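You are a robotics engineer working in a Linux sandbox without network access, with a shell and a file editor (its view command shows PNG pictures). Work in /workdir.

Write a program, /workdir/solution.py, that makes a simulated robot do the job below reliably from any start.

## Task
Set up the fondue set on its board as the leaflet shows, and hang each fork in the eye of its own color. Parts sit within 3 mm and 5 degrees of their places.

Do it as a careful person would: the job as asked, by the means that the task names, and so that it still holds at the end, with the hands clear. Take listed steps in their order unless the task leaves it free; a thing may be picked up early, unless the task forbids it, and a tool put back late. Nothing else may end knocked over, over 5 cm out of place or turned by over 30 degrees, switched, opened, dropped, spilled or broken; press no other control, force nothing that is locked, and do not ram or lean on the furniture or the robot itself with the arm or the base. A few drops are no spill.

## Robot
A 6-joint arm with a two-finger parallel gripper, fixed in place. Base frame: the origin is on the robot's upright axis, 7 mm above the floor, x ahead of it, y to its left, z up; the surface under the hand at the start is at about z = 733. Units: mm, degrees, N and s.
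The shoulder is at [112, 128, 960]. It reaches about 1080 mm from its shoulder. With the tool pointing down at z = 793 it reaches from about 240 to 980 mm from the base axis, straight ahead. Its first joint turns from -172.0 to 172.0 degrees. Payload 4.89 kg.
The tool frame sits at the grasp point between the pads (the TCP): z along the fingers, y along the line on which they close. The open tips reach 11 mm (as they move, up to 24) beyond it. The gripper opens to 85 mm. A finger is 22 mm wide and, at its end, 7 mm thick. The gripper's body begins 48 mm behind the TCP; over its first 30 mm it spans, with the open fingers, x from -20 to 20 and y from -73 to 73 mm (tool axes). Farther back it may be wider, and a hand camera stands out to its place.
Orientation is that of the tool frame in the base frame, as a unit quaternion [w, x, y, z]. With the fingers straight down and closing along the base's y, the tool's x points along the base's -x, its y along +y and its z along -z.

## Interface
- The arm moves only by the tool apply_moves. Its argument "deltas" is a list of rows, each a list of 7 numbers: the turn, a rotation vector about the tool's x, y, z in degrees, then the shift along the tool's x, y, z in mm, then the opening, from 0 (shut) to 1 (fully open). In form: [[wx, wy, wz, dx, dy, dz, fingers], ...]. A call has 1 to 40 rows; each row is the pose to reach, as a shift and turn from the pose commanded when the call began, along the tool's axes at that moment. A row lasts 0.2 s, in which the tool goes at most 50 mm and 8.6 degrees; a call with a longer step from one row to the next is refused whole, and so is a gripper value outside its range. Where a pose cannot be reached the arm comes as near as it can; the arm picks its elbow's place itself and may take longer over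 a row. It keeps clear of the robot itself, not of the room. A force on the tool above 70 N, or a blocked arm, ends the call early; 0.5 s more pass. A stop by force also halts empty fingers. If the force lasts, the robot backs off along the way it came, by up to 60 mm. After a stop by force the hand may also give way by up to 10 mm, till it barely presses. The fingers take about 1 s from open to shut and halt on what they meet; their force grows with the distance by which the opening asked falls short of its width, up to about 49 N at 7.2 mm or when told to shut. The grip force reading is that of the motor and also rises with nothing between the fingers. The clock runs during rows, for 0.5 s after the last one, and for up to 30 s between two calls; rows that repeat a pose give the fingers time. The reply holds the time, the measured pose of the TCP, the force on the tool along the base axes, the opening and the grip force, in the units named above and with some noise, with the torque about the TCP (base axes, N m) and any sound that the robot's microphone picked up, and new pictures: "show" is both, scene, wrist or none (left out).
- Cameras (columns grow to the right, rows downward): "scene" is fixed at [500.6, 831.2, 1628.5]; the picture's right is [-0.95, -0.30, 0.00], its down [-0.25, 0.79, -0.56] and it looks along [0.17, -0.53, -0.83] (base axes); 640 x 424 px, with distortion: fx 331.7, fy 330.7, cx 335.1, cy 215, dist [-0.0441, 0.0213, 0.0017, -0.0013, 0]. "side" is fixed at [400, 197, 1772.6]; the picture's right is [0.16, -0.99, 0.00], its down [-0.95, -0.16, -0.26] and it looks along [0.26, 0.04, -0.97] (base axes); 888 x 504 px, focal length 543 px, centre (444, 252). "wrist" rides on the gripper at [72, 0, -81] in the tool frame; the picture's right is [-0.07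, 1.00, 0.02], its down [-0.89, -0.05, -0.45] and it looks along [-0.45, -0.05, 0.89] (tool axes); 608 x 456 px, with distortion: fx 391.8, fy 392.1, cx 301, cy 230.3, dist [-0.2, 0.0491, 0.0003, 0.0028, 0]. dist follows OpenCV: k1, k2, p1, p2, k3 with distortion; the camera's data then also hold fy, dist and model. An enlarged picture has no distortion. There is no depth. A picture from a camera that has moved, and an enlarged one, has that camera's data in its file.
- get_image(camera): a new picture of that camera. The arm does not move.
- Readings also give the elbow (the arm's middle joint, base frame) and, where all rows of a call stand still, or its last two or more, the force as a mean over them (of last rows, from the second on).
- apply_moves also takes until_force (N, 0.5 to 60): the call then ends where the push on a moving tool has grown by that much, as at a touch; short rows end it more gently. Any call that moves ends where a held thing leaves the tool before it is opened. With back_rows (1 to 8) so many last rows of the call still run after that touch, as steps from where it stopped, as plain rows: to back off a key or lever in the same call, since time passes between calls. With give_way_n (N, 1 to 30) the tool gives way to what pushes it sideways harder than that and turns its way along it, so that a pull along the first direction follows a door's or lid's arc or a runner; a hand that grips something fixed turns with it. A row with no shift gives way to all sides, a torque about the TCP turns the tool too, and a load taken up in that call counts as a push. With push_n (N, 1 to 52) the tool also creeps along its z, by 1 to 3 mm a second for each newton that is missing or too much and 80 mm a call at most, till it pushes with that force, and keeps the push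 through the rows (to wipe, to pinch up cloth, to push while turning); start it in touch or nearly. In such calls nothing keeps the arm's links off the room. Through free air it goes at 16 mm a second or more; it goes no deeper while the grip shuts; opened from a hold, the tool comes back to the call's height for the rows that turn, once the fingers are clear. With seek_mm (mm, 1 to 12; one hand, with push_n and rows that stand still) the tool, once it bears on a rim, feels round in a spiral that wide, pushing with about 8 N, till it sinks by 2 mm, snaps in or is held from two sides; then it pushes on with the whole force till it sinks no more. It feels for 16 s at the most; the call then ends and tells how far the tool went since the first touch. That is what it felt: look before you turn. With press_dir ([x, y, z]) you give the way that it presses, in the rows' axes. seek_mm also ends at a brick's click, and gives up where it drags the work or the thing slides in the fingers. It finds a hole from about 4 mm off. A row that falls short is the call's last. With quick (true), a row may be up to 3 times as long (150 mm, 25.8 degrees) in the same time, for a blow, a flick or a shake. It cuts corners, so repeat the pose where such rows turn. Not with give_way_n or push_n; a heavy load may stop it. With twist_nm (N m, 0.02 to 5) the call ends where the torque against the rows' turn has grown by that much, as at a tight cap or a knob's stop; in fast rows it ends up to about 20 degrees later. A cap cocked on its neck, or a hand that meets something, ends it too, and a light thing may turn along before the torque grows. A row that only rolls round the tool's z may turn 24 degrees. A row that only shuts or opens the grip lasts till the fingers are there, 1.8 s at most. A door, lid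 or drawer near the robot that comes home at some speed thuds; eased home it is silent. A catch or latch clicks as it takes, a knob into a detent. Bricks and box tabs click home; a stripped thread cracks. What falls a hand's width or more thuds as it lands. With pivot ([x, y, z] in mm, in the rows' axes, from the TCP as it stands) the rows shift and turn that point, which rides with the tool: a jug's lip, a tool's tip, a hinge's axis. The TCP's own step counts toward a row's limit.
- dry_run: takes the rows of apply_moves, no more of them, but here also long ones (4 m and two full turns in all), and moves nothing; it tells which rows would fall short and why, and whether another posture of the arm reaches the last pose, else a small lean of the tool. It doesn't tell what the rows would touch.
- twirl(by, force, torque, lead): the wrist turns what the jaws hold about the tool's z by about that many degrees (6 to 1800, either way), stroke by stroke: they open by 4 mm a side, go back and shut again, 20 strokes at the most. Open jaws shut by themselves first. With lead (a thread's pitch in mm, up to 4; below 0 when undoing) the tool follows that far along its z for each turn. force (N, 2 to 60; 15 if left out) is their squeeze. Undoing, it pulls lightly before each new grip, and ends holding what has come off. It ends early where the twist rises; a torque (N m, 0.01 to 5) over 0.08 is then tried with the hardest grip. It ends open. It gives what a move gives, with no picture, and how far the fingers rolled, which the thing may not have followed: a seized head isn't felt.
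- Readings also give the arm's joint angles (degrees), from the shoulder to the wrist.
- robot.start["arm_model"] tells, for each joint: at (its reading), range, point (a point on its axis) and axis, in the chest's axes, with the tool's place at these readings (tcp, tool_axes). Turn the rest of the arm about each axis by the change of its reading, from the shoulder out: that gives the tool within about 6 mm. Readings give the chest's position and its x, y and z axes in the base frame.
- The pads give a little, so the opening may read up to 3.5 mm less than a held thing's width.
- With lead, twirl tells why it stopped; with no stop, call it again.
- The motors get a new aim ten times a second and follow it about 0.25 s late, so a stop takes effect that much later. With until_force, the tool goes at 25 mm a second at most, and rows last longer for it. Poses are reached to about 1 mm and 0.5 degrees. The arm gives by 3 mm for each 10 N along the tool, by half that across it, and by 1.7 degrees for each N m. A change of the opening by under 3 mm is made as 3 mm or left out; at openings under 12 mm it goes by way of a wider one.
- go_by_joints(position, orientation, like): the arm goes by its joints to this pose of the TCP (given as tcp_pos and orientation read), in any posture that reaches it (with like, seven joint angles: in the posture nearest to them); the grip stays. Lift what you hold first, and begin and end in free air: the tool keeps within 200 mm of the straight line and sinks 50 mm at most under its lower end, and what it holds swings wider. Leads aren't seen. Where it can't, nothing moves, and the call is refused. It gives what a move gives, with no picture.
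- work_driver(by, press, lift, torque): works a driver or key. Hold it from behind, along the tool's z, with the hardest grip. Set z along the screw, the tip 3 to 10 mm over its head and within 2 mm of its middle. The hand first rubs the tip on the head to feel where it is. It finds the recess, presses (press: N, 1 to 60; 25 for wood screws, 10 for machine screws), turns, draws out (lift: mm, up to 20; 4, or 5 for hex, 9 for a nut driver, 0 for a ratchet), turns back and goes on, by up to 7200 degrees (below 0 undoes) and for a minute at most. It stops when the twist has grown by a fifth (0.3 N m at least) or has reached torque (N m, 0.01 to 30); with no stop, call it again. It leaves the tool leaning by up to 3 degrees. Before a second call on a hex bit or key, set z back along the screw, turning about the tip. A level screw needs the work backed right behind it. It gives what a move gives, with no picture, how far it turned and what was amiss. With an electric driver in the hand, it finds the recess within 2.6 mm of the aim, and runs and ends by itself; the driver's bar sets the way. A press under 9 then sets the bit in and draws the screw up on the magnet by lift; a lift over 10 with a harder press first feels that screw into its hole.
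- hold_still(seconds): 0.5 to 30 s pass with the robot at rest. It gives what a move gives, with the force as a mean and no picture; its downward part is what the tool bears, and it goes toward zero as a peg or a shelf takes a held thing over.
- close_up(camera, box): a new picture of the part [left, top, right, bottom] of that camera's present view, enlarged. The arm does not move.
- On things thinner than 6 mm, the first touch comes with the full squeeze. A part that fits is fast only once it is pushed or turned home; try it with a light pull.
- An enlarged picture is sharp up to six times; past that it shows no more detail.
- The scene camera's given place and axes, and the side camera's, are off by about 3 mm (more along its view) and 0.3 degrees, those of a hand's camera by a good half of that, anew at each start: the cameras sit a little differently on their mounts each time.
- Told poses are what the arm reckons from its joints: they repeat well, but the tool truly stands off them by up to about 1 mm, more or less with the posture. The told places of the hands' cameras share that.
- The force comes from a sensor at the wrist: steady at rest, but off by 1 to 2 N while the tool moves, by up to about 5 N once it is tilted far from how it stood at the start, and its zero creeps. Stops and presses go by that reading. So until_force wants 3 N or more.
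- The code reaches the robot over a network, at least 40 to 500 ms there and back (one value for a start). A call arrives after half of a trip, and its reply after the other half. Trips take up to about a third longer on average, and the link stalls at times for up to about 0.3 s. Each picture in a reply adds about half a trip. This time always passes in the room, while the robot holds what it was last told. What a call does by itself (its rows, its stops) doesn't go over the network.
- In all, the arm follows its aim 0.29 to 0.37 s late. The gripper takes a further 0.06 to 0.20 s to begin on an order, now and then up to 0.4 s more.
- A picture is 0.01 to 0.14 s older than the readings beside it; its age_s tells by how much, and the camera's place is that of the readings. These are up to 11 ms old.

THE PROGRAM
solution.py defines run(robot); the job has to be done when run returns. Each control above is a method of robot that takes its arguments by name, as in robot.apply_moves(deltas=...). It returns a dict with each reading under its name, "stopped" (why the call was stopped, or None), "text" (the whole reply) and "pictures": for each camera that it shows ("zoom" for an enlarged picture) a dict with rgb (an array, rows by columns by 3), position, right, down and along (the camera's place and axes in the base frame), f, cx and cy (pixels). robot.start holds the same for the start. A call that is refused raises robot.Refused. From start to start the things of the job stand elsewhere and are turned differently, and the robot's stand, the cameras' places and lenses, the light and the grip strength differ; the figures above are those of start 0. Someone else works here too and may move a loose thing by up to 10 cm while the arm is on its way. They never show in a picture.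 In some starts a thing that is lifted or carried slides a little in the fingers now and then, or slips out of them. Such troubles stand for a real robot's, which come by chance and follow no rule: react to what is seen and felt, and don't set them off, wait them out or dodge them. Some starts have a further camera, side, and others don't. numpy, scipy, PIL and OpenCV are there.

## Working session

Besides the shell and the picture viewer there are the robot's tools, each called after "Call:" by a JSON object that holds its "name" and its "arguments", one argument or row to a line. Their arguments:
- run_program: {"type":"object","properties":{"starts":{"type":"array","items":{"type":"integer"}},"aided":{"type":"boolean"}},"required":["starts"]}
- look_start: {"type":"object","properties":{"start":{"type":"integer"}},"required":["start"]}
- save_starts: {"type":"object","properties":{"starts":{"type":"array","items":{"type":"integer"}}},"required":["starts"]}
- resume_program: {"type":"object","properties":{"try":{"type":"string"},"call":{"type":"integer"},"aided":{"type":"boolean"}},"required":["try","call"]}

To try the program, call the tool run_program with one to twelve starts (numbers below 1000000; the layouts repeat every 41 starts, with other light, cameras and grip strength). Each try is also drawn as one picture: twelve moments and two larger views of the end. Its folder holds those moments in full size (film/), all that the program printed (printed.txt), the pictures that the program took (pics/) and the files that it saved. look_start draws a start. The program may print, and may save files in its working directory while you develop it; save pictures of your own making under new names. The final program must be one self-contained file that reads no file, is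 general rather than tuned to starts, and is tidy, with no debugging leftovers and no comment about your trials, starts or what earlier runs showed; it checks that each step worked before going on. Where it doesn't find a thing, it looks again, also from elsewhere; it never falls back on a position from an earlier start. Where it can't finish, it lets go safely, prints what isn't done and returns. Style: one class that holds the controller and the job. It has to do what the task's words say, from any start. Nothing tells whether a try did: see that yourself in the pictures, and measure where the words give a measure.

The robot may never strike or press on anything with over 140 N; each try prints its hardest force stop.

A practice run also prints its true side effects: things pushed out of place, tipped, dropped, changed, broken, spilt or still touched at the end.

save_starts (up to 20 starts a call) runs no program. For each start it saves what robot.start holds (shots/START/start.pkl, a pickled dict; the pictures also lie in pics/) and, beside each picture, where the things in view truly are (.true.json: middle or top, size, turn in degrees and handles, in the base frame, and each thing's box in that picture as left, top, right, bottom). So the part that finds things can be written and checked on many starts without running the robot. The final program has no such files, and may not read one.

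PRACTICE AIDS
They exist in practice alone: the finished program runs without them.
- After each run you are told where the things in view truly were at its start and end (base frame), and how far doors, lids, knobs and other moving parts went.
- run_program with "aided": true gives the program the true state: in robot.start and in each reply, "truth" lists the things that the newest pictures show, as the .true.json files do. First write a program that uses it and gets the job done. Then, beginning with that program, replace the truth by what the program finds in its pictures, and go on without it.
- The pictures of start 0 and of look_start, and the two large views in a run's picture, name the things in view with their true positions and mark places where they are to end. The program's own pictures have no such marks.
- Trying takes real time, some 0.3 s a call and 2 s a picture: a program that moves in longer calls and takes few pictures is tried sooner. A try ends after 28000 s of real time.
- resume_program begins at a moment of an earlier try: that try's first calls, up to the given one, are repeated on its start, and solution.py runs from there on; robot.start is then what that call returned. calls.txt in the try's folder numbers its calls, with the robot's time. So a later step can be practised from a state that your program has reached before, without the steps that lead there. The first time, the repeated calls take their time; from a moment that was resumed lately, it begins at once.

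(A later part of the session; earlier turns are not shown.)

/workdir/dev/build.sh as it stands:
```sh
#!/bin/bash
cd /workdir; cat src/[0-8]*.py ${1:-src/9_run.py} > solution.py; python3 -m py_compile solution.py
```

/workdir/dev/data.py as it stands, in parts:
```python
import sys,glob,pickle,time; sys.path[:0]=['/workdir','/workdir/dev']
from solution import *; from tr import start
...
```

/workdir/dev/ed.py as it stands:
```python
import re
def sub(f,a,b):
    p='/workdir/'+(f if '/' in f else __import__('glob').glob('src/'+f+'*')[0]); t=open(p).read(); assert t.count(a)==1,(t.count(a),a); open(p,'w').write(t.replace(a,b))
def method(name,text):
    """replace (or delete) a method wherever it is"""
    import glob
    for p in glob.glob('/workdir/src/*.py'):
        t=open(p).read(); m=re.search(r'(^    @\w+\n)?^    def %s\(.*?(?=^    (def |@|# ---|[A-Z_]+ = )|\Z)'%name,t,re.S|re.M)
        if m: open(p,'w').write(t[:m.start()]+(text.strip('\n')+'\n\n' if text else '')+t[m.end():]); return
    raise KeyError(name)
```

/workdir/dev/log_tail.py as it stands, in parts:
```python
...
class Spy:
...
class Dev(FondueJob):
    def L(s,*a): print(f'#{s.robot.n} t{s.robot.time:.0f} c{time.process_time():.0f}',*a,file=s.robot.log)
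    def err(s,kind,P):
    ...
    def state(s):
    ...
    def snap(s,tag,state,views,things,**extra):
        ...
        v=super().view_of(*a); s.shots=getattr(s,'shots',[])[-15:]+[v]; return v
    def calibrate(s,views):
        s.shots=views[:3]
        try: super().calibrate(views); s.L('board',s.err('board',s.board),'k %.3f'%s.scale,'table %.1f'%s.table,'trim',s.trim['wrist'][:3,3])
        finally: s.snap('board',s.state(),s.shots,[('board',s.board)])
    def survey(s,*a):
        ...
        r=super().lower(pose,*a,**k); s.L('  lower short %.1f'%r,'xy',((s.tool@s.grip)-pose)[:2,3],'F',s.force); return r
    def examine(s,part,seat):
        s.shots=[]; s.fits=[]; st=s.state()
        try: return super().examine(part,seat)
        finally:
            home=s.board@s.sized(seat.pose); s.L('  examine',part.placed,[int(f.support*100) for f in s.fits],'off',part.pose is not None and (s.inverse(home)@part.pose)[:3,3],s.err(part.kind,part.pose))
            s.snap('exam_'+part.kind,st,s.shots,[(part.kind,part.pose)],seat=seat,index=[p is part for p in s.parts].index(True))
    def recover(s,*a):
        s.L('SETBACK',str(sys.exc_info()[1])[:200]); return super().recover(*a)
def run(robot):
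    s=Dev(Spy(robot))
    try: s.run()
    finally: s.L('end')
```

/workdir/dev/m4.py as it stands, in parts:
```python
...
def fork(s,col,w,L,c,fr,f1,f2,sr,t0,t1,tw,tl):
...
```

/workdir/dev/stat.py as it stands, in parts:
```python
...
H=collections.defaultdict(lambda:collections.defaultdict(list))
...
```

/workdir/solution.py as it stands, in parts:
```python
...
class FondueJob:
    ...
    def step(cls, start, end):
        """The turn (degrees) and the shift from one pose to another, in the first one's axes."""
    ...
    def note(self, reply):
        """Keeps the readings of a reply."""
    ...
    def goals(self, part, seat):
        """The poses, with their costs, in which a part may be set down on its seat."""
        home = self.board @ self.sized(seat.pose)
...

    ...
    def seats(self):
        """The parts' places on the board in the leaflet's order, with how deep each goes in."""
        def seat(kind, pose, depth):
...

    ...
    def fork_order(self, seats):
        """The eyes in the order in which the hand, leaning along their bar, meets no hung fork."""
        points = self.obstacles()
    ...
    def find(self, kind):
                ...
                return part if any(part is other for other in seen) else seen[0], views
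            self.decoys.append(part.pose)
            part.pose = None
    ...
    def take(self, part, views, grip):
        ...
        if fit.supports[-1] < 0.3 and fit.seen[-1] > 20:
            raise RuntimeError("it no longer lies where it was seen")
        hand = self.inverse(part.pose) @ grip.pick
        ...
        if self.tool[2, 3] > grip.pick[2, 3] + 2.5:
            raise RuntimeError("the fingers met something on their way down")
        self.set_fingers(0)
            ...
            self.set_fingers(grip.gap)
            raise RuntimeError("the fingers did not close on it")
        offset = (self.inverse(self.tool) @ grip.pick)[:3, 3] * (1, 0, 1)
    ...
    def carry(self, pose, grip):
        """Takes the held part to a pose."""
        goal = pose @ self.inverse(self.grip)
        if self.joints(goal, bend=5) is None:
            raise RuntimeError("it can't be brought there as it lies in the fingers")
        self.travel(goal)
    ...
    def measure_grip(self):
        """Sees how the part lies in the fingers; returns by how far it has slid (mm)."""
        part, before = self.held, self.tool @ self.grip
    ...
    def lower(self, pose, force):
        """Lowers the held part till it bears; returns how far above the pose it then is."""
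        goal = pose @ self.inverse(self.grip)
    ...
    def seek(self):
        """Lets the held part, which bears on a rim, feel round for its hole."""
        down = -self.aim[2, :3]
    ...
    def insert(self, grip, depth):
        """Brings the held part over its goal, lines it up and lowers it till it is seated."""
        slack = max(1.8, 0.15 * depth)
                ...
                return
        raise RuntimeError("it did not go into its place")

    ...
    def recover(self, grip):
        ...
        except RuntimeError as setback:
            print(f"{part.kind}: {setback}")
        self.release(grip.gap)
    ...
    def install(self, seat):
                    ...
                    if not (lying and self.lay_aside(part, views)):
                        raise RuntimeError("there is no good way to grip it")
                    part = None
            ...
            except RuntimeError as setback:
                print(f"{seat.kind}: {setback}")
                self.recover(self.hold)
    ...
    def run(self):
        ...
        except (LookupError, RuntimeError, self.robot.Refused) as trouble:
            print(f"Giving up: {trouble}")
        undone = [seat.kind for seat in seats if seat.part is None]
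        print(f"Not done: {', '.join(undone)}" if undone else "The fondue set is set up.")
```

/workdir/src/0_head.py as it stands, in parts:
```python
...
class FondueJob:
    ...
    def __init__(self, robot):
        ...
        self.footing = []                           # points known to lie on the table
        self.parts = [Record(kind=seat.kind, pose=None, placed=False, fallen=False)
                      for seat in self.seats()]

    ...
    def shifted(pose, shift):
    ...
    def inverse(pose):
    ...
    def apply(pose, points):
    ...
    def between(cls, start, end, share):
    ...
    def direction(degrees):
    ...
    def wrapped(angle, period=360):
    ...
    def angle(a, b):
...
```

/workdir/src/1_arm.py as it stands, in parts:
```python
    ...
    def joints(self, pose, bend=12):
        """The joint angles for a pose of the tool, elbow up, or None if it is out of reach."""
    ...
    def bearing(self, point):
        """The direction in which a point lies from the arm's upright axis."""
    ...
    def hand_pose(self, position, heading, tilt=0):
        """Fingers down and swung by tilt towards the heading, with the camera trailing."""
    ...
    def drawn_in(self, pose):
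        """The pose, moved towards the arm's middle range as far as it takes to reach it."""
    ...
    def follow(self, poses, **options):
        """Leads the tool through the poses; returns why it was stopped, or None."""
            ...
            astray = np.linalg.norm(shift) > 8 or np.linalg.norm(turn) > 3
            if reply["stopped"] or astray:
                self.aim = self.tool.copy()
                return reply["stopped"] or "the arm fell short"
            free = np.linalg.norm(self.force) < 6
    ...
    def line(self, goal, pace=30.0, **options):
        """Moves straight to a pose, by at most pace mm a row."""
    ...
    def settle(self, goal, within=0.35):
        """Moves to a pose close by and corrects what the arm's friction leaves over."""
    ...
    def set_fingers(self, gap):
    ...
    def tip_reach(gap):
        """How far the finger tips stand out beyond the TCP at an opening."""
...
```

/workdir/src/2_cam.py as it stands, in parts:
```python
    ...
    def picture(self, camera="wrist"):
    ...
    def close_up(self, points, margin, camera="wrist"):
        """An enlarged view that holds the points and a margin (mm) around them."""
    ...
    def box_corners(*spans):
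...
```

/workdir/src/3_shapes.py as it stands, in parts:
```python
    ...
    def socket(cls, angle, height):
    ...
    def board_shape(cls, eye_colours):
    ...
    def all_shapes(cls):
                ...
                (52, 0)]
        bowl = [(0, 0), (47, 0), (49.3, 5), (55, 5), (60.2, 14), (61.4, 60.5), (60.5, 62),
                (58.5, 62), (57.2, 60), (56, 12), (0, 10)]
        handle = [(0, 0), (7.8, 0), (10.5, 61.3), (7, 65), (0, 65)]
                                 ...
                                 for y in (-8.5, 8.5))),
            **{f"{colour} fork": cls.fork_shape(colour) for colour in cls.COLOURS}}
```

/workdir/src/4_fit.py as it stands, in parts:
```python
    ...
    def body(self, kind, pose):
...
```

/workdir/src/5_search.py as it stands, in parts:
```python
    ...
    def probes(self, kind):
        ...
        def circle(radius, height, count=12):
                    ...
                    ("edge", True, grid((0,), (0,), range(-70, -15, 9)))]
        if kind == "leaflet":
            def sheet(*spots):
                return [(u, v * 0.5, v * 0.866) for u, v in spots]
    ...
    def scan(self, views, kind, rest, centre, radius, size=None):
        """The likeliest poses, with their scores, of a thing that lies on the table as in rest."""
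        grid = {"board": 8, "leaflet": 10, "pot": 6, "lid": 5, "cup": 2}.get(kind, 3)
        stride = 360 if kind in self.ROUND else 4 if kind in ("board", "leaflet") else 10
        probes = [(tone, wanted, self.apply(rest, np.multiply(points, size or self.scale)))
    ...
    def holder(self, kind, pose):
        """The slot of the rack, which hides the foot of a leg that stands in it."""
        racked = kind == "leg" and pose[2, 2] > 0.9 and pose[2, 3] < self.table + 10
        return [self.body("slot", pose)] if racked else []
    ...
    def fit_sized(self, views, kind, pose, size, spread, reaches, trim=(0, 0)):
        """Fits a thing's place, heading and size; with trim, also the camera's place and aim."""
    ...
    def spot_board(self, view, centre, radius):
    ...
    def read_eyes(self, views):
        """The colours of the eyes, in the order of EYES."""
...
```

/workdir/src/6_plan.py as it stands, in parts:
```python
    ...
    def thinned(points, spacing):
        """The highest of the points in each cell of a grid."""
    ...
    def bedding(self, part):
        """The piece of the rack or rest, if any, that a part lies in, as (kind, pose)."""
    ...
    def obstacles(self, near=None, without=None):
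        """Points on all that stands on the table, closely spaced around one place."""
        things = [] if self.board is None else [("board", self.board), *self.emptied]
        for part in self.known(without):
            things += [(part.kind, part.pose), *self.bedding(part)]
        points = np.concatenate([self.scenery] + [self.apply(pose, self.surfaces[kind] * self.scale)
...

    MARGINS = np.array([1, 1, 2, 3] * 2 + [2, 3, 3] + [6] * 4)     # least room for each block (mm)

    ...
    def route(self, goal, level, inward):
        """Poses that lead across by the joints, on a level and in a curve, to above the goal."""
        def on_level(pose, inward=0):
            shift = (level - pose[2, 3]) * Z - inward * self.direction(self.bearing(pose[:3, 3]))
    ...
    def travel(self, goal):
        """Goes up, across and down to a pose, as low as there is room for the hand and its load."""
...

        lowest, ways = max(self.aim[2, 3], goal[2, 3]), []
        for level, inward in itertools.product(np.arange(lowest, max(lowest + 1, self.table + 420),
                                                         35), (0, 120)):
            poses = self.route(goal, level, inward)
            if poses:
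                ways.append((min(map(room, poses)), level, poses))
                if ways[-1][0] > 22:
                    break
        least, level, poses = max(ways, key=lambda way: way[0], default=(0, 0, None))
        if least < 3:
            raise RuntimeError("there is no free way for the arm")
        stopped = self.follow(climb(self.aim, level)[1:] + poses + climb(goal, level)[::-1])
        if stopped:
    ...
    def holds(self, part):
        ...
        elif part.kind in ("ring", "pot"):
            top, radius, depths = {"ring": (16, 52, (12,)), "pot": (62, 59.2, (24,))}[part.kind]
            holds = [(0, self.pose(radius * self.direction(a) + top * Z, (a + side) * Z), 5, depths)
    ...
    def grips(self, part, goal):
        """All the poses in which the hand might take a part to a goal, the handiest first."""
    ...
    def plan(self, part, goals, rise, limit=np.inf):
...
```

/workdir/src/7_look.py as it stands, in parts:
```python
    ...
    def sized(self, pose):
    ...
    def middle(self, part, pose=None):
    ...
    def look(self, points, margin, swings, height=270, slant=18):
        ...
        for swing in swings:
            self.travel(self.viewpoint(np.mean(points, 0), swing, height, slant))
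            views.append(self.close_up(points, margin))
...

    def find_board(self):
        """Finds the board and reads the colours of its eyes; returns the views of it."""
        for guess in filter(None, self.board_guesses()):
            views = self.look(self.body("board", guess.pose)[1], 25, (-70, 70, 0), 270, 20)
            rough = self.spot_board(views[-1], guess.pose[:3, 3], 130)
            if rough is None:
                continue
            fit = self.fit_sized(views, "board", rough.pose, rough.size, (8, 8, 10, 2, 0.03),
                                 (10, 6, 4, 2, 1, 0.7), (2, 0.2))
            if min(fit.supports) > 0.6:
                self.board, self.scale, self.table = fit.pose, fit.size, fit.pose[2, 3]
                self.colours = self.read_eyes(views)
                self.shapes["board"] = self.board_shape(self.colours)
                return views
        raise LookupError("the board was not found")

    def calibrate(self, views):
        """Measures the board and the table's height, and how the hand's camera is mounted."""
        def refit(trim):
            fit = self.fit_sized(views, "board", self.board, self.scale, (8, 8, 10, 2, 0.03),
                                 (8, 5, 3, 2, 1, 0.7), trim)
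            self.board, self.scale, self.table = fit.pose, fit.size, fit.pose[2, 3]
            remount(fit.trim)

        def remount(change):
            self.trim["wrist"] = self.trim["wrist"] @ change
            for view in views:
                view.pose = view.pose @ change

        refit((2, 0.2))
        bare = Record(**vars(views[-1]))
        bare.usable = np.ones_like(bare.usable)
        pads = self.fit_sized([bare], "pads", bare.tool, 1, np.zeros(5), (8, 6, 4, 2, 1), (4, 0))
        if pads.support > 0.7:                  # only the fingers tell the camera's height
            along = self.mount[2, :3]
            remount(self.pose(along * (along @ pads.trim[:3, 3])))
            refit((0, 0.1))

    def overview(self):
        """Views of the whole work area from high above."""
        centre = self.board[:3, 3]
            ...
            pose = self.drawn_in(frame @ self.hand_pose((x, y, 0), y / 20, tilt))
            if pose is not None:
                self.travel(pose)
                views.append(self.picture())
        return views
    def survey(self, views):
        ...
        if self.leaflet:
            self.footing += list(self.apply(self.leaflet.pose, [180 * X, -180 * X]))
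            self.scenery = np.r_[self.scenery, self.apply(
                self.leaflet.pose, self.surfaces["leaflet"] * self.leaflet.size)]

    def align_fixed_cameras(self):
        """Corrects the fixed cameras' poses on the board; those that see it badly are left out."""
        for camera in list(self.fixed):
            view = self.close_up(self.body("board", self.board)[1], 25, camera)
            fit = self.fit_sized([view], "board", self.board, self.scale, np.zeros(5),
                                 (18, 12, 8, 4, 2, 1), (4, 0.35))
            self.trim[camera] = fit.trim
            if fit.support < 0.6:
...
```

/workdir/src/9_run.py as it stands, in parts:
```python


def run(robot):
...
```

```bash
cd /workdir; python - <<'E'
import sys; sys.path.insert(0,'dev')
from ed import *
sub('3','''(55, 5), (60.2, 14), (61.4, 60.5), (60.5, 62),
                (58.5, 62), (57.2, 60), (56, 12), (0, 10)]''','''(55, 5), (60, 14), (60.5, 60.5), (59.6, 62),
                (57.7, 62), (56.5, 60), (56, 12), (0, 10)]''')
sub('6','{"ring": (16, 52, (12,)), "pot": (62, 59.2, (24,))}','{"ring": (16, 51.4, (12,)), "pot": (62, 58, (24,))}')
sub('0','''        self.parts = [Record(kind=seat.kind, pose=None, placed=False, fallen=False)
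                      for seat in self.seats()]''','''        self.seats = self.all_seats()
        self.parts = [Record(kind=seat.kind, pose=None, placed=False, fallen=False, laid=False)
                      for seat in self.seats]''')
sub('1','''            if reply["stopped"] or astray:
                self.aim = self.tool.copy()
                return''','''            lost = self.held and (self.gap < self.hold.width - 3.5
                                  or "left the tool" in (reply["stopped"] or ""))
            if reply["stopped"] or astray or lost:
                self.aim = self.tool.copy()
                if lost:
                    self.lose_part()
                return''')
method('on_level','')
method('viewpoint','''
    def viewpoint(self, target, swing, height, slant):
        """A pose, so high over the table, from which the hand's camera sees the target."""
        points = self.obstacles()
        for share, tilt in itertools.product((1, 0.7, 0.45, 0.2), range(0, 50, 5)):
            heading = self.bearing(target) + share * swing
            pose = self.hand_pose((0, 0, self.table + height), heading, tilt)
            eye = self.apply(pose, self.mount[:3, 3])
            back = (eye[2] - target[2]) * np.tan(np.radians(tilt + slant))
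            pose[:2, 3] = (target - back * self.direction(heading) - eye)[:2]
            if (self.joints(pose, bend=25) is not None
                    and self.room(pose, self.FULL_GAP, points).min() > 10):
                return pose
        heading = self.bearing(target)
        spot = self.arm.base + 550 * self.direction(heading + swing / 6)
        return self.hand_pose((*spot[:2], self.table + 380), heading, 30)
''')
sub('6','''            poses = self.route(goal, level, inward)
            if poses:
                ways.append((min(map(room, poses)), level, poses))
                if ways[-1][0] > 22:
                    break
        least, level, poses = max(ways, key=lambda way: way[0], default=(0, 0, None))
        if least < 3:
            raise RuntimeError("there is no free way for the arm")
''','''            cost = (level - lowest) / 15 + inward / 60
            poses = cost < best[0] and self.route(goal, level, inward)
            least = min(map(room, poses)) if poses else 0
            if least > 3:
                cost += max(22 - least, 0) ** 2 / 8
                if self.held:
                    cost += max(0, *(-self.on_table(pose[:3, 3]) - 30 for pose in poses)) / 3
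                best = min(best, (cost, level, poses), key=lambda way: way[0])
        _, level, poses = best
        if poses is None:
            raise RuntimeError("there is no free way for the arm")
''')
sub('6','''        lowest, ways = max(self.aim[2, 3], goal[2, 3]), []
        for level, inward in itertools.product(np.arange(lowest, max(lowest + 1, self.table + 420),
                                                         35), (0, 120)):''','''        lowest, best = max(self.aim[2, 3], goal[2, 3]), (np.inf, 0, None)
        levels = np.arange(lowest, max(lowest + 1, self.table + 420), 25)
        for level, inward in itertools.product(levels, (0, 60, 120)):''')
sub('6','''    MARGINS =''','''    def on_table(self, point):
        """How far a point lies within the area that is known to be table."""
        area = cv2.convexHull(np.array(self.footing, np.float32)[:, :2].copy())
        return cv2.pointPolygonTest(area, point[:2].tolist(), True)

    MARGINS =''')
sub('7','''            self.footing += list(self.apply(self.leaflet.pose, [180 * X, -180 * X]))
            self.scenery = np.r_[self.scenery, self.apply(
                self.leaflet.pose, self.surfaces["leaflet"] * self.leaflet.size)]
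''','''            self.footing += list(self.apply(self.leaflet.pose, [180 * X, -180 * X]))
            self.scenery = np.r_[self.scenery, self.fences(), self.apply(
                self.leaflet.pose, self.surfaces["leaflet"] * self.leaflet.size)]

    def fences(self):
        """Points on two planes past both ends of the work area, beyond which walls may stand."""
        visited = [view.tool[:3, 3] for view in self.overviews]
        x = self.apply(self.inverse(self.leaflet.pose), self.footing + visited)[:, 0]
        return self.apply(self.leaflet.pose, self.box_corners(
            (x.min() - 230, x.max() + 230), range(-450, 200, 25), range(0, 700, 25)))
''')
sub('7','''            if pose is not None:
                self.travel(pose)
                views.append(self.picture())''','''            if pose is not None and self.room(pose, self.FULL_GAP, self.obstacles()).min() > 10:
                self.travel(pose)
                views.append(self.picture())''')
method('find_board','''
    def find_board(self):
        """A fit of the board, and the views from which it was made."""
        for guess in filter(None, self.board_guesses()):
            views = self.look(self.body("board", guess.pose)[1], 25, (-70, 70, 0), 270, 20)
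            rough = self.spot_board(views[-1], guess.pose[:3, 3], 130)
            if rough is not None:
                fit = self.fit_sized(views, "board", rough.pose, rough.size, (8, 8, 10, 2, 0.03),
                                     (10, 6, 4, 2, 1, 0.7), (2, 0.2))
                if min(fit.supports) > 0.6:
                    return fit, views
        raise LookupError("the board was not found")

    def track_board(self):
        """Sees whether the board has been pushed, and if so, follows it with all that is on it."""
        views = self.look(self.body("board", self.board)[1], 110, (-60, 60), 300)
        riders = [part for part in self.parts if part.placed]

        def fit_from(pose, play, reaches):
            move = pose @ self.inverse(self.board)
            return self.fit(views, "board", pose, (play, play, 0, 0, 0, play / 2), reaches,
                            [self.body(part.kind, move @ part.pose) for part in riders])

        unmoved = fit_from(self.board, 0.3, (1.5, 1))
        if unmoved.support > 0.7:
            return
        spots = self.scan(views, "eyes", np.eye(4), self.board[:3, 3], 250)
        rough = [fit_from(pose, 8, (10, 6, 4, 2)) for _, pose in [(0, self.board), *spots]]
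        best = max((fit_from(fit.pose, 2, (3, 2, 1, 0.7)) for fit in rough),
                   key=lambda fit: fit.support)
        if best.support > max(unmoved.support + 0.15, 0.55):
            for part in riders:
                part.pose = best.pose @ self.inverse(self.board) @ part.pose
            self.board = best.pose
''')
sub('7','''    def calibrate(self, views):
        """Measures the board and the table's height, and how the hand's camera is mounted."""
''','''    def calibrate(self):
        """Measures the board, the table's height and the cameras' mounts; returns overviews."""
        def adopt(fit):
            self.board, self.scale, self.table = fit.pose, fit.size, fit.pose[2, 3]

''')
sub('7','''            self.board, self.scale, self.table = fit.pose, fit.size, fit.pose[2, 3]
            remount(fit.trim)''','''            adopt(fit)
            remount(fit.trim)''')
sub('7','''        refit((2, 0.2))
''','''        first, views = self.find_board()
        adopt(first)
        self.colours = self.read_eyes(views)
        self.shapes["board"], self.seats = self.board_shape(self.colours), self.all_seats()
        overviews = self.overview()
        views += overviews
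        refit((2, 0.2))
''')
sub('7','''            refit((0, 0.1))
''','''            refit((0, 0.1))
        self.align_fixed_cameras()
        return overviews
''')
sub('5','''        if kind == "leaflet":
            def sheet''','''        if kind == "eyes":
            return [(colour, wanted, eye + circle(radius, 0, 8))
                    for wanted, radius in ((True, 9.5), (False, 22))
                    for colour, eye in zip(self.colours, self.EYES)]
        if kind == "leaflet":
            def sheet''')
sub('5','''        stride = 360 if kind in self.ROUND else 4 if kind in ("board", "leaflet") else 10''','''        stride = 360 if kind in self.ROUND else 4 if kind in ("board", "eyes", "leaflet") else 10''')
E
cat > src/8_job.py <<'E'
    # ------------------------------------------------------------------ handling a part

    def take(self, part, views, grip):
        """Grips a part, if it still lies where it was seen."""
        self.opening = self.FULL_GAP
        self.travel(self.shifted(grip.pick, self.HOVER * Z))
        view = self.close_up(self.body(part.kind, part.pose)[1], 10)
        others = self.bodies(part) + self.holder(part.kind, part.pose)
        turn = 0 if part.kind in self.ROUND else 1
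        fit = self.fit([*views, view], part.kind, part.pose, (1, 1, 0.3, 0, 0, turn), (2, 1), others)
        if fit.supports[-1] < 0.3 and fit.seen[-1] > 20:
            raise RuntimeError("it no longer lies where it was seen")
        hand = self.inverse(part.pose) @ grip.pick
        part.pose, grip.pick = fit.pose, fit.pose @ hand
        self.set_fingers(grip.gap)
        if not self.line(self.shifted(grip.pick, 32 * Z), pace=5, until_force=6):
            self.settle(self.shifted(grip.pick, 32 * Z))
            self.line(grip.pick, pace=4, until_force=6)
        if self.tool[2, 3] > grip.pick[2, 3] + 2.5:
            raise RuntimeError("the fingers met something on their way down")
        self.set_fingers(0)
        if not -3.5 < self.gap - grip.width < 3:
            self.set_fingers(grip.gap)
            raise RuntimeError("the fingers did not close on it")
        offset = (self.inverse(self.tool) @ grip.pick)[:3, 3] * (1, 0, 1)
        self.held, self.hold, self.grip = part, grip, self.pose(offset) @ self.inverse(hand)
        self.emptied += self.bedding(part)
        part.placed = part.laid = False

    def carry(self, pose):
        """Takes the held part to a pose."""
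        goal = pose @ self.inverse(self.grip)
        if self.joints(goal, bend=5) is None:
            raise RuntimeError("it can't be brought there as it lies in the fingers")
        self.travel(goal)

    def measure_grip(self):
        """Sees how the part lies in the fingers; returns by how far it has slid (mm)."""
        part, before = self.held, self.tool @ self.grip
        corners, others = self.body(part.kind, before)[1], self.bodies(part)
        views = [self.close_up(corners, 12),
                 *(self.close_up(np.r_[corners, others[0][1]], 5, camera) for camera in self.fixed)]
        board = self.fit(views, "board", self.board, (0.5, 0.5, 0, 0, 0, 0.3), (2, 1),
                         [*others[1:], self.body(part.kind, before)])
        if board.support < 0.3 and sum(board.seen) > 100:
            raise RuntimeError("the board is no longer where it was")
        pads = self.tool @ self.pose((self.tip_reach(self.gap) - 8) * Z)
        best = self.fit(views, part.kind, before, (0.5, 0.4, 0.6, 0.5, 0.5, 0.7), (2, 1, 0.7),
                        others, pads)
        for swing, drop in itertools.product((0, -5, 5, -10, 10, -16, 16), (0, 4, 8, 13)):
            if best.support < (0.85 if swing == 0 else 0.65):
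                start = self.shifted(pads @ self.turn(swing * Y) @ self.inverse(pads) @ before,
                                     -drop * Z)
                fit = self.fit(views, part.kind, start, (3, 0.4, 4, 1, 3, 1), (6, 4, 2, 1, 0.7),
                               others, pads)
                fit.support -= 0.12 + 0.003 * abs(swing)
                best = max(best, fit, key=lambda fit: fit.support)
        if best.support < 0.3:
            raise RuntimeError("it does not lie in the fingers as it should")
        self.grip = self.inverse(self.tool) @ best.pose
        return np.linalg.norm(self.body(part.kind, best.pose)[1] - corners, axis=1).max()

    def lower(self, pose, force):
        """Lowers the held part till it bears; returns how far above the pose it then is."""
        goal = pose @ self.inverse(self.grip)
        self.line(self.shifted(goal, -5 * Z), pace=2.5, until_force=force)
        return self.tool[2, 3] - goal[2, 3]

    def seek(self):
        """Lets the held part, which bears on a rim, feel round for its hole."""
        down = -self.aim[2, :3]
        self.follow([self.aim] * 3, push_n=6, seek_mm=5, press_dir=down.tolist())
        self.aim = self.tool.copy()

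    def insert(self, goal, depth):
        """Brings the held part over its goal, lines it up and lowers it till it is seated."""
        slack = max(2.5, 0.15 * depth)
        for attempt in range(3):
            for _ in range(3):
                self.carry(self.shifted(goal, (depth + self.POISE) * Z))
                if self.measure_grip() < 2:
                    break
            self.settle(self.shifted(goal, (depth + 9) * Z) @ self.inverse(self.grip))
            short = self.lower(goal, 6)
            if short > slack and attempt == 1:
                self.seek()
                drift = (self.tool @ self.grip - goal)[:3, 3] * (1, 1, 0)
                short = self.lower(self.shifted(goal, drift), 6)
            if short < slack:
                return
        raise RuntimeError("it did not go into its place")

    def twist(self, goal):
        """Turns the held fork in its eye."""
        start, end = self.shifted(self.held.pose, 2 * Z), self.shifted(goal, 2 * Z)
        self.follow([self.between(start, end, share) @ self.inverse(self.grip)
                     for share in np.linspace(0, 1, 28)])
        self.lower(goal, 4)

    def release(self):
        self.held.pose, self.held = self.tool @ self.grip, None
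        self.set_fingers(self.hold.gap)
        self.rise(self.HOVER)

    def rise(self, height):
        goal = self.drawn_in(self.shifted(self.aim, height * Z))
        stopped = goal is not None and self.line(goal, pace=12)
        if stopped and self.held:
            raise RuntimeError(stopped)

    def put_down(self, pose):
        """Sets the held part down on the table, with the tool at or just above a pose."""
        part = self.held
        try:
            self.rise(40)
            self.travel(self.shifted(pose, 35 * Z))
        except RuntimeError as setback:
            print(f"{part.kind}: {setback}")
            pose = self.shifted(self.aim, (pose[2, 3] + 10 - self.aim[2, 3]) * Z)
        if self.held:
            self.line(pose, pace=3, until_force=5)
            self.release()
            part.fallen = True

    def lose_part(self):
        """Notes that the held part has fallen, and about where."""
        part, self.held = self.held, None
        part.pose, part.fallen = self.tool @ self.grip, True
        part.pose[2, 3] -= self.body(part.kind, part.pose)[1][:, 2].min() - self.table
        self.opening = self.hold.gap
        raise RuntimeError("it has slipped out of the fingers")

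    # ------------------------------------------------------------------ the job

    def all_seats(self):
        """The parts' places on the board in the leaflet's order, with how deep each goes in."""
        def seat(kind, pose, depth):
            return Record(kind=kind, pose=pose, depth=depth, part=None, done=False, tries=0)

        def central(kind, height, depth, turn=0):
            return seat(kind, self.pose(self.SEAT + height * Z, turn * Z), depth)

        return [central("cup", 16, 7), central("cover", 37, 7),
                *(seat("leg", self.socket(angle, 16), 20) for angle in self.SOCKETS),
                central("ring", 87.6, 8), central("pot", 96.3, 8, 200), central("lid", 151.3, 7),
                *(seat(f"{colour} fork", self.pose(eye), 93)
                  for colour, eye in zip(self.colours, self.EYES))]

    def fork_order(self, seats):
        """The eyes in the order in which the hand, leaning along their bar, meets no hung fork."""
        points = self.obstacles()

        def effort(order):
            spots = [self.apply(self.board, (seat.pose[:3, 3] + 32 * Z) * self.scale)
                     for seat in order]
            heading = self.heading(spots[0] - spots[-1])
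            return sum(min(self.effort(self.hand_pose(spot, heading, 55), 20, points, 125), 70)
                       for spot in spots)

        return min(seats, seats[::-1], key=effort)

    def goals(self, seat):
        """The poses, with their costs, in which a part may be set down on its seat."""
        home = self.board @ self.sized(seat.pose)
        if seat.kind in self.ROUND:
            return [(0, self.pose(home[:3, 3], a * Z)) for a in range(0, 360, 15)]
        if seat.kind == "leg":
            return [(0, home), (0, home @ self.turn(180 * Z))]
        period = 360 if seat.kind == "pot" else 180
        turns = sorted((abs(self.wrapped(a, period)), a) for a in range(0, 360, 15))
        return [(50 * (left > 0) + left / 6, home @ self.turn(a * Z)) for left, a in turns]

    def free_places(self, part):
        """Poses, with their costs, in which a part can lie flat on a free spot of the table."""
        faces = [self.turn(90 * X, a * Z) for a in range(0, 360, 90)]
        flat = max(faces if part.kind.endswith(("leg", "fork")) else [np.eye(4)],
                   key=lambda face: face[2, :3] @ part.pose[2, :3])
        shadow = self.thinned(self.apply(flat, self.surfaces[part.kind] * self.scale), 10)
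        lift = -self.middle(part, flat) * (1, 1, 0) - self.body(part.kind, flat)[1][:, 2].min() * Z
        tree, places = cKDTree(self.obstacles(without=part)[:, :2]), []
        steps = np.arange(-450, 450, 25)
        for spot in self.board[:3, 3] + self.box_corners(steps, steps, (0,)):
            if self.on_table(spot) > 0:
                detour = sum(np.linalg.norm(spot - end[:3, 3]) for end in (part.pose, self.board))
                for heading in range(0, 360, 20):
                    frame = self.pose(spot, heading * Z) @ self.pose(lift)
                    room = min(tree.query(self.apply(frame, shadow)[:, :2])[0].min(), 45)
                    if room > 16:
                        places.append(((45 - room) / 2 + detour / 40, frame @ flat))
        return sorted(places, key=lambda place: place[0])

    def lay_aside(self, part, views, goals, rise):
        """Lays a part where it can be gripped for its goal; returns whether there was a way."""
        places = self.free_places(part)
        if not places:
            return False
        sample = Record(kind=part.kind, pose=places[0][1])
        points, hands = self.obstacles(self.middle(part, goals[0][1]), part), []
        for grip in self.grips(sample, goals[0][1])[:60]:
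            hand = self.inverse(sample.pose) @ grip.pick
            hands.append((grip.cost + min(cost + self.effort(goal @ hand, grip.gap, points, rise)
                                          for cost, goal in goals[:10]), hand, grip.gap))
        hands, rated = sorted(hands, key=lambda item: item[0])[:3], []
        for cost, pose in places:
            total = cost + min(later + self.effort(pose @ hand, gap, points, self.HOVER)
                               for later, hand, gap in hands)
            rated += [(total, pose)] * int(total < np.inf)
            if len(rated) == 60:
                break
        grip = rated and self.plan(part, sorted(rated, key=lambda place: place[0])[:20], self.HOVER)
        if grip:
            self.take(part, views, grip)
            self.put_down(grip.goal @ self.inverse(self.grip))
        return bool(grip)

    def examine(self, seat):
        """Measures the part that was set on a seat: whether it is there, and turned right."""
        part, home = seat.part, self.board @ self.sized(seat.pose)
        views = self.look(self.body(part.kind, part.pose)[1], 15, (-45, 45), height=290)
        turn = 0 if part.kind in self.ROUND else 4
        fits = [self.fit(views, part.kind, part.pose, (play, play, play, play, play, turn), reaches,
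                         self.bodies(part))
                for play, reaches in ((0.5, (2, 1, 0.7)), (5, (8, 5, 3, 1.5, 0.7)))]
        fit = fits[int(0.75 * fits[1].support > fits[0].support)]
        part.pose, error = fit.pose, self.inverse(home) @ fit.pose
        part.placed = (fit.support > 0.35 and np.linalg.norm(error[:3, 3]) < 2.7
                       and self.angle(error[:3, 2], Z) < 4.5)
        twist = self.wrapped(self.heading(error[:, 0]), 360 if part.kind == "pot" else 180)
        seat.done = part.placed and (part.kind in (*self.ROUND, "leg") or abs(twist) < 3.5)
        part.fallen = not part.placed

    def install(self, seat):
        """One try at bringing a part onto its seat, or at turning it right there."""
        part, views = (seat.part, []) if seat.part and seat.part.placed else self.find(seat.kind)
        goals, depth = self.goals(seat), seat.depth * self.scale
        hanging = part.placed and part.kind.endswith("fork")
        rise, choosy = 0 if hanging else depth + self.POISE, not (part.placed or part.laid)
        grip = self.plan(part, goals, rise, 120 if choosy else np.inf)
        if grip is None:
            moved = self.lay_aside(part, views, goals, rise)
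            part.laid = True
            if moved or choosy:
                return
            raise RuntimeError("there is no good way to grip it")
        self.take(part, views, grip)
        seat.part = part
        if hanging:
            self.twist(grip.goal)
        else:
            self.rise(40)
            self.insert(grip.goal, depth)
        self.release()
        part.pose = grip.goal
        self.examine(seat)

    def take_stock(self):
        """After a setback: frees the hand, and checks the board and the part put on it last."""
        if self.held:
            self.put_down(self.hold.pick)
        self.rise(self.HOVER)
        self.track_board()
        for seat in [seat for seat in self.seats if seat.done][-1:]:
            self.examine(seat)

    def assemble(self):
        """Works through the seats in their order, going back to any whose part has been upset."""
        upset = False
        while not all(seat.done for seat in self.seats):
            seat = next(seat for seat in self.seats if not seat.done)
            seat.tries += 1
            if seat.tries > 20:
                raise LookupError(f"no way was found to put the {seat.kind} in its place")
            try:
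                if upset:
                    self.take_stock()
                    upset = False
                    continue
                self.install(seat)
                if all(seat.done for seat in self.seats):
                    for uncovered in self.seats[-6:]:
                        self.examine(uncovered)
            except (RuntimeError, self.robot.Refused) as setback:
                print(f"{seat.kind}: {setback}")
                upset = True

    def run(self):
        try:
            self.survey(self.calibrate())
            self.seats[-4:] = self.fork_order(self.seats[-4:])
            self.assemble()
        except (LookupError, RuntimeError, self.robot.Refused) as trouble:
            print(f"Giving up: {trouble}")
        try:
            if self.held:
                self.put_down(self.hold.pick)
            self.stand_back()
        except (RuntimeError, self.robot.Refused) as trouble:
            print(f"Drawing back: {trouble}")
        undone = [seat.kind for seat in self.seats if not seat.done]
        print(f"Not done: {', '.join(undone)}" if undone else "The fondue set is set up.")
E
cat >> src/7_look.py <<'E'
    def find(self, kind):
        """A loose part of a kind and the views from which its pose has just been measured."""
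        loose = [part for part in self.parts if part.kind == kind and not part.placed]
        least = 0.58 if kind == "leg" else 0.45
        for _ in range(8):
            part = min((part for part in loose if part.pose is not None), default=None,
                       key=lambda part: np.hypot(*part.pose[:2, 3]) - 1000 * part.fallen)
            if part is None:
                loose[0].fallen = True
                self.survey(self.overview())
                continue
            centre, corners = self.middle(part), self.body(kind, part.pose)[1]
            swings, margin, radius = (-60, 0, 60) if part.fallen else (-30, 30), 40, 60
            if self.holder(kind, part.pose):
                across = self.wrapped(self.heading(part.pose[:, 0]) - self.bearing(centre), 180)
                swings, margin, radius = (0.7 * across - 30, 0.7 * across + 30), 75, 90
            views = self.look(corners, margin, swings)
            seen = self.identify(kind, views, centre, radius, least)
            if not seen:
                self.decoys += [] if part.fallen else [part.pose]
                part.pose, part.fallen = None, True
                self.identify(kind, self.look([centre], 300, (50, 0, -50), 360, 22), centre, 220, 0.4)
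                continue
            for other in self.SEARCH_ORDER:
                if other != kind and other.split()[-1] == kind.split()[-1]:
                    self.identify(other, views, centre, 75, least)
            part = min(seen, key=lambda part: np.linalg.norm(self.middle(part) - centre))
            if np.linalg.norm(self.middle(part) - centre) < 0.6 * margin:
                return part, views
        raise LookupError(f"the {kind} was not found")

E
python - <<'E'
import sys; sys.path.insert(0,'/workdir/dev')
from ed import *
import os; os.chdir('/workdir')
sub('6','''        for part in self.known(without):
            things += [(part.kind, part.pose), *self.bedding(part)]''','''        things += [(part.kind, part.pose) for part in self.known(without)]
        things += [piece for part in self.known() for piece in self.bedding(part)]''')
sub('5','''racked = kind == "leg" and pose[2, 2] > 0.9 and pose[2, 3] < self.table + 10''','''racked = kind == "leg" and pose[2, 2] > 0.9 and 3 < pose[2, 3] - self.table < 8''')
E
tail -n 50 src/7_look.py | head -n 22
```

```text
            decoy = views is self.overviews and any(
                np.linalg.norm((fit.pose - pose)[:3, 3]) < 10 for pose in self.decoys)
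            if loose and not decoy and self.vacant(loose, fit.pose, fallen):
                loose.sort(key=lambda part: apart(part, fit.pose[:3, 3]))
                seen.append(loose.pop(0))
                seen[-1].pose = fit.pose
        return seen

    def vacant(self, parts, pose, fallen):
        """Whether one of some like parts could be at a pose, given where the other things are."""
        kind, middle = parts[0].kind, self.middle(parts[0], pose)
        on_board = np.all(np.abs(self.apply(self.inverse(self.board), middle)[:2]) < (125, 90))
        if on_board and not fallen:
            return False
        radius = {"pot": 60, "lid": 55, "ring": 58, "cup": 30, "cover": 30}
        return all(np.linalg.norm((middle - self.middle(other))[:2])
                   > max(radius.get(other.kind, 17), radius.get(kind, 17))
                   for other in self.known(*parts) if other.kind == kind or not fallen)

    def find(self, kind):
        """A loose part of a kind and the views from which its pose has just been measured."""
        loose = [part for part in self.parts if part.kind == kind and not part.placed]
```

```bash
cd /workdir; python - <<'E'
import sys; sys.path.insert(0,'dev')
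from ed import *
sub('7','self.decoys += [] if part.fallen else [part.pose]','self.decoys.append(part.pose)')
f='dev/log_tail.py'
sub(f,'''    def calibrate(s,views):
        s.shots=views[:3]
        try: super().calibrate(views); s.L('board',s.err('board',s.board),'k %.3f'%s.scale,'table %.1f'%s.table,'trim',s.trim['wrist'][:3,3])
        finally: s.snap('board',s.state(),s.shots,[('board',s.board)])''','''    def calibrate(s):
        s.shots=[]
        try: r=super().calibrate(); s.L('board',s.err('board',s.board),'k %.3f'%s.scale,'table %.1f'%s.table,'trim',s.trim['wrist'][:3,3]); return r
        finally: s.snap('board',s.state(),s.shots[:4],[('board',s.board)])
    def track_board(s):
        s.shots=[]; s.fits=[]; st=s.state(); b=s.board; super().track_board(); s.L('  track',[int(f.support*100) for f in s.fits],s.board is not b and s.err('board',s.board)); s.snap('track',st,s.shots,[('board',s.board)])
    def lay_aside(s,*a):
        s.L('  lay aside'); return super().lay_aside(*a)''')
sub(f,'''    def examine(s,part,seat):
        s.shots=[]; s.fits=[]; st=s.state()
        try: return super().examine(part,seat)''','''    def examine(s,seat):
        s.shots=[]; s.fits=[]; st=s.state(); part=seat.part
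        try: return super().examine(seat)''')
sub(f,"s.L('  examine',part.placed,","s.L('  examine',part.kind,part.placed,seat.done,")
sub(f,'''    def recover(s,*a):
        s.L('SETBACK',str(sys.exc_info()[1])[:200]); return super().recover(*a)
def run(robot):
    s=Dev(Spy(robot))
''','''import builtins
def print(*a,**k):
    builtins.print(*a,**k)
    if not k: JOB.L('SETBACK',*a)
def run(robot):
    global JOB
    s=JOB=Dev(Spy(robot))
''')
sub('dev/stat.py','''r'held slid ([\\d.]+) \\[(\\d+)',l): H[k]['slid'].append(float(m[1])); H[k]['held'].append(int(m[2]))''','''r'held slid ([\\d.]+) \\[(\\d+), (\\d+)',l): H[k]['slid'].append(float(m[1])); H[k]['held'].append(int(m[3])); H[k]['board'].append(int(m[2]))''')
sub('dev/stat.py','''r'examine \\w+ \\[(\\d+)',l): H[k]['exam'].append(int(m[1]))''','''r'examine .*?(\\w+) \\w+ \\w+ \\[(\\d+)',l): H[m[1]]['exam'].append(int(m[2]))''')
E
cat > dev/drop_extra.py <<'E'

Base=Dev
class Dev(Base):
    """drops each part once on its way, to practise the recovery"""
    KINDS=('cup','cover','leg','ring','pot','lid','fork')
    def carry(s,pose):
        s.rng=getattr(s,'rng',None) or np.random.default_rng()
        if s.held.kind.split()[-1] in s.KINDS and not getattr(s.held,'dropped',0): s.held.dropped=1; s.dropnow=True
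        return super().carry(pose)
    def follow(s,poses,**o):
        if getattr(s,'dropnow',False):
            s.dropnow=False; i=int(s.rng.uniform(.35,1)*len(poses)); a=max(i-30,0)
            if a: super().follow(poses[:a])
            P=(poses+[poses[-1]]*4)[a:i+4]
            rows=[np.r_[(*s.step(s.aim,p),0 if j+a<i else min(1,(s.hold.width+14)/85))].tolist() for j,p in enumerate(P)]
            s.note(s.robot.apply_moves(deltas=rows)); s.aim=s.tool.copy(); s.L('DROP',s.held.kind,i,len(poses),'from',s.tool[:3,3]); s.lose_part()
        return super().follow(poses,**o)
    def install(s,seat):
        try:
            if seat.tries>7: raise LookupError('too many tries')
            super().install(seat)
        except LookupError as e:
            s.L('SKIP',e); s.seats=[x for x in s.seats if x is not seat and not (x.kind in {'cup':('cover',),'leg':('ring','pot','lid'),'ring':('pot','lid'),'pot':('lid',)}.get(seat.kind,()))]
            for p in s.parts:
                if p.kind=='leg' and p.fallen and not p.placed: s.parts=[q for q in s.parts if q is not p]; break
E
cat dev/log_tail.py dev/drop_extra.py > dev/drop_tail.py; dev/build.sh dev/log_tail.py; python -m pyflakes solution.py 2>&1 | head -5; python -c "import solution"
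```

```text
python3.13: No module named pyflakes
```

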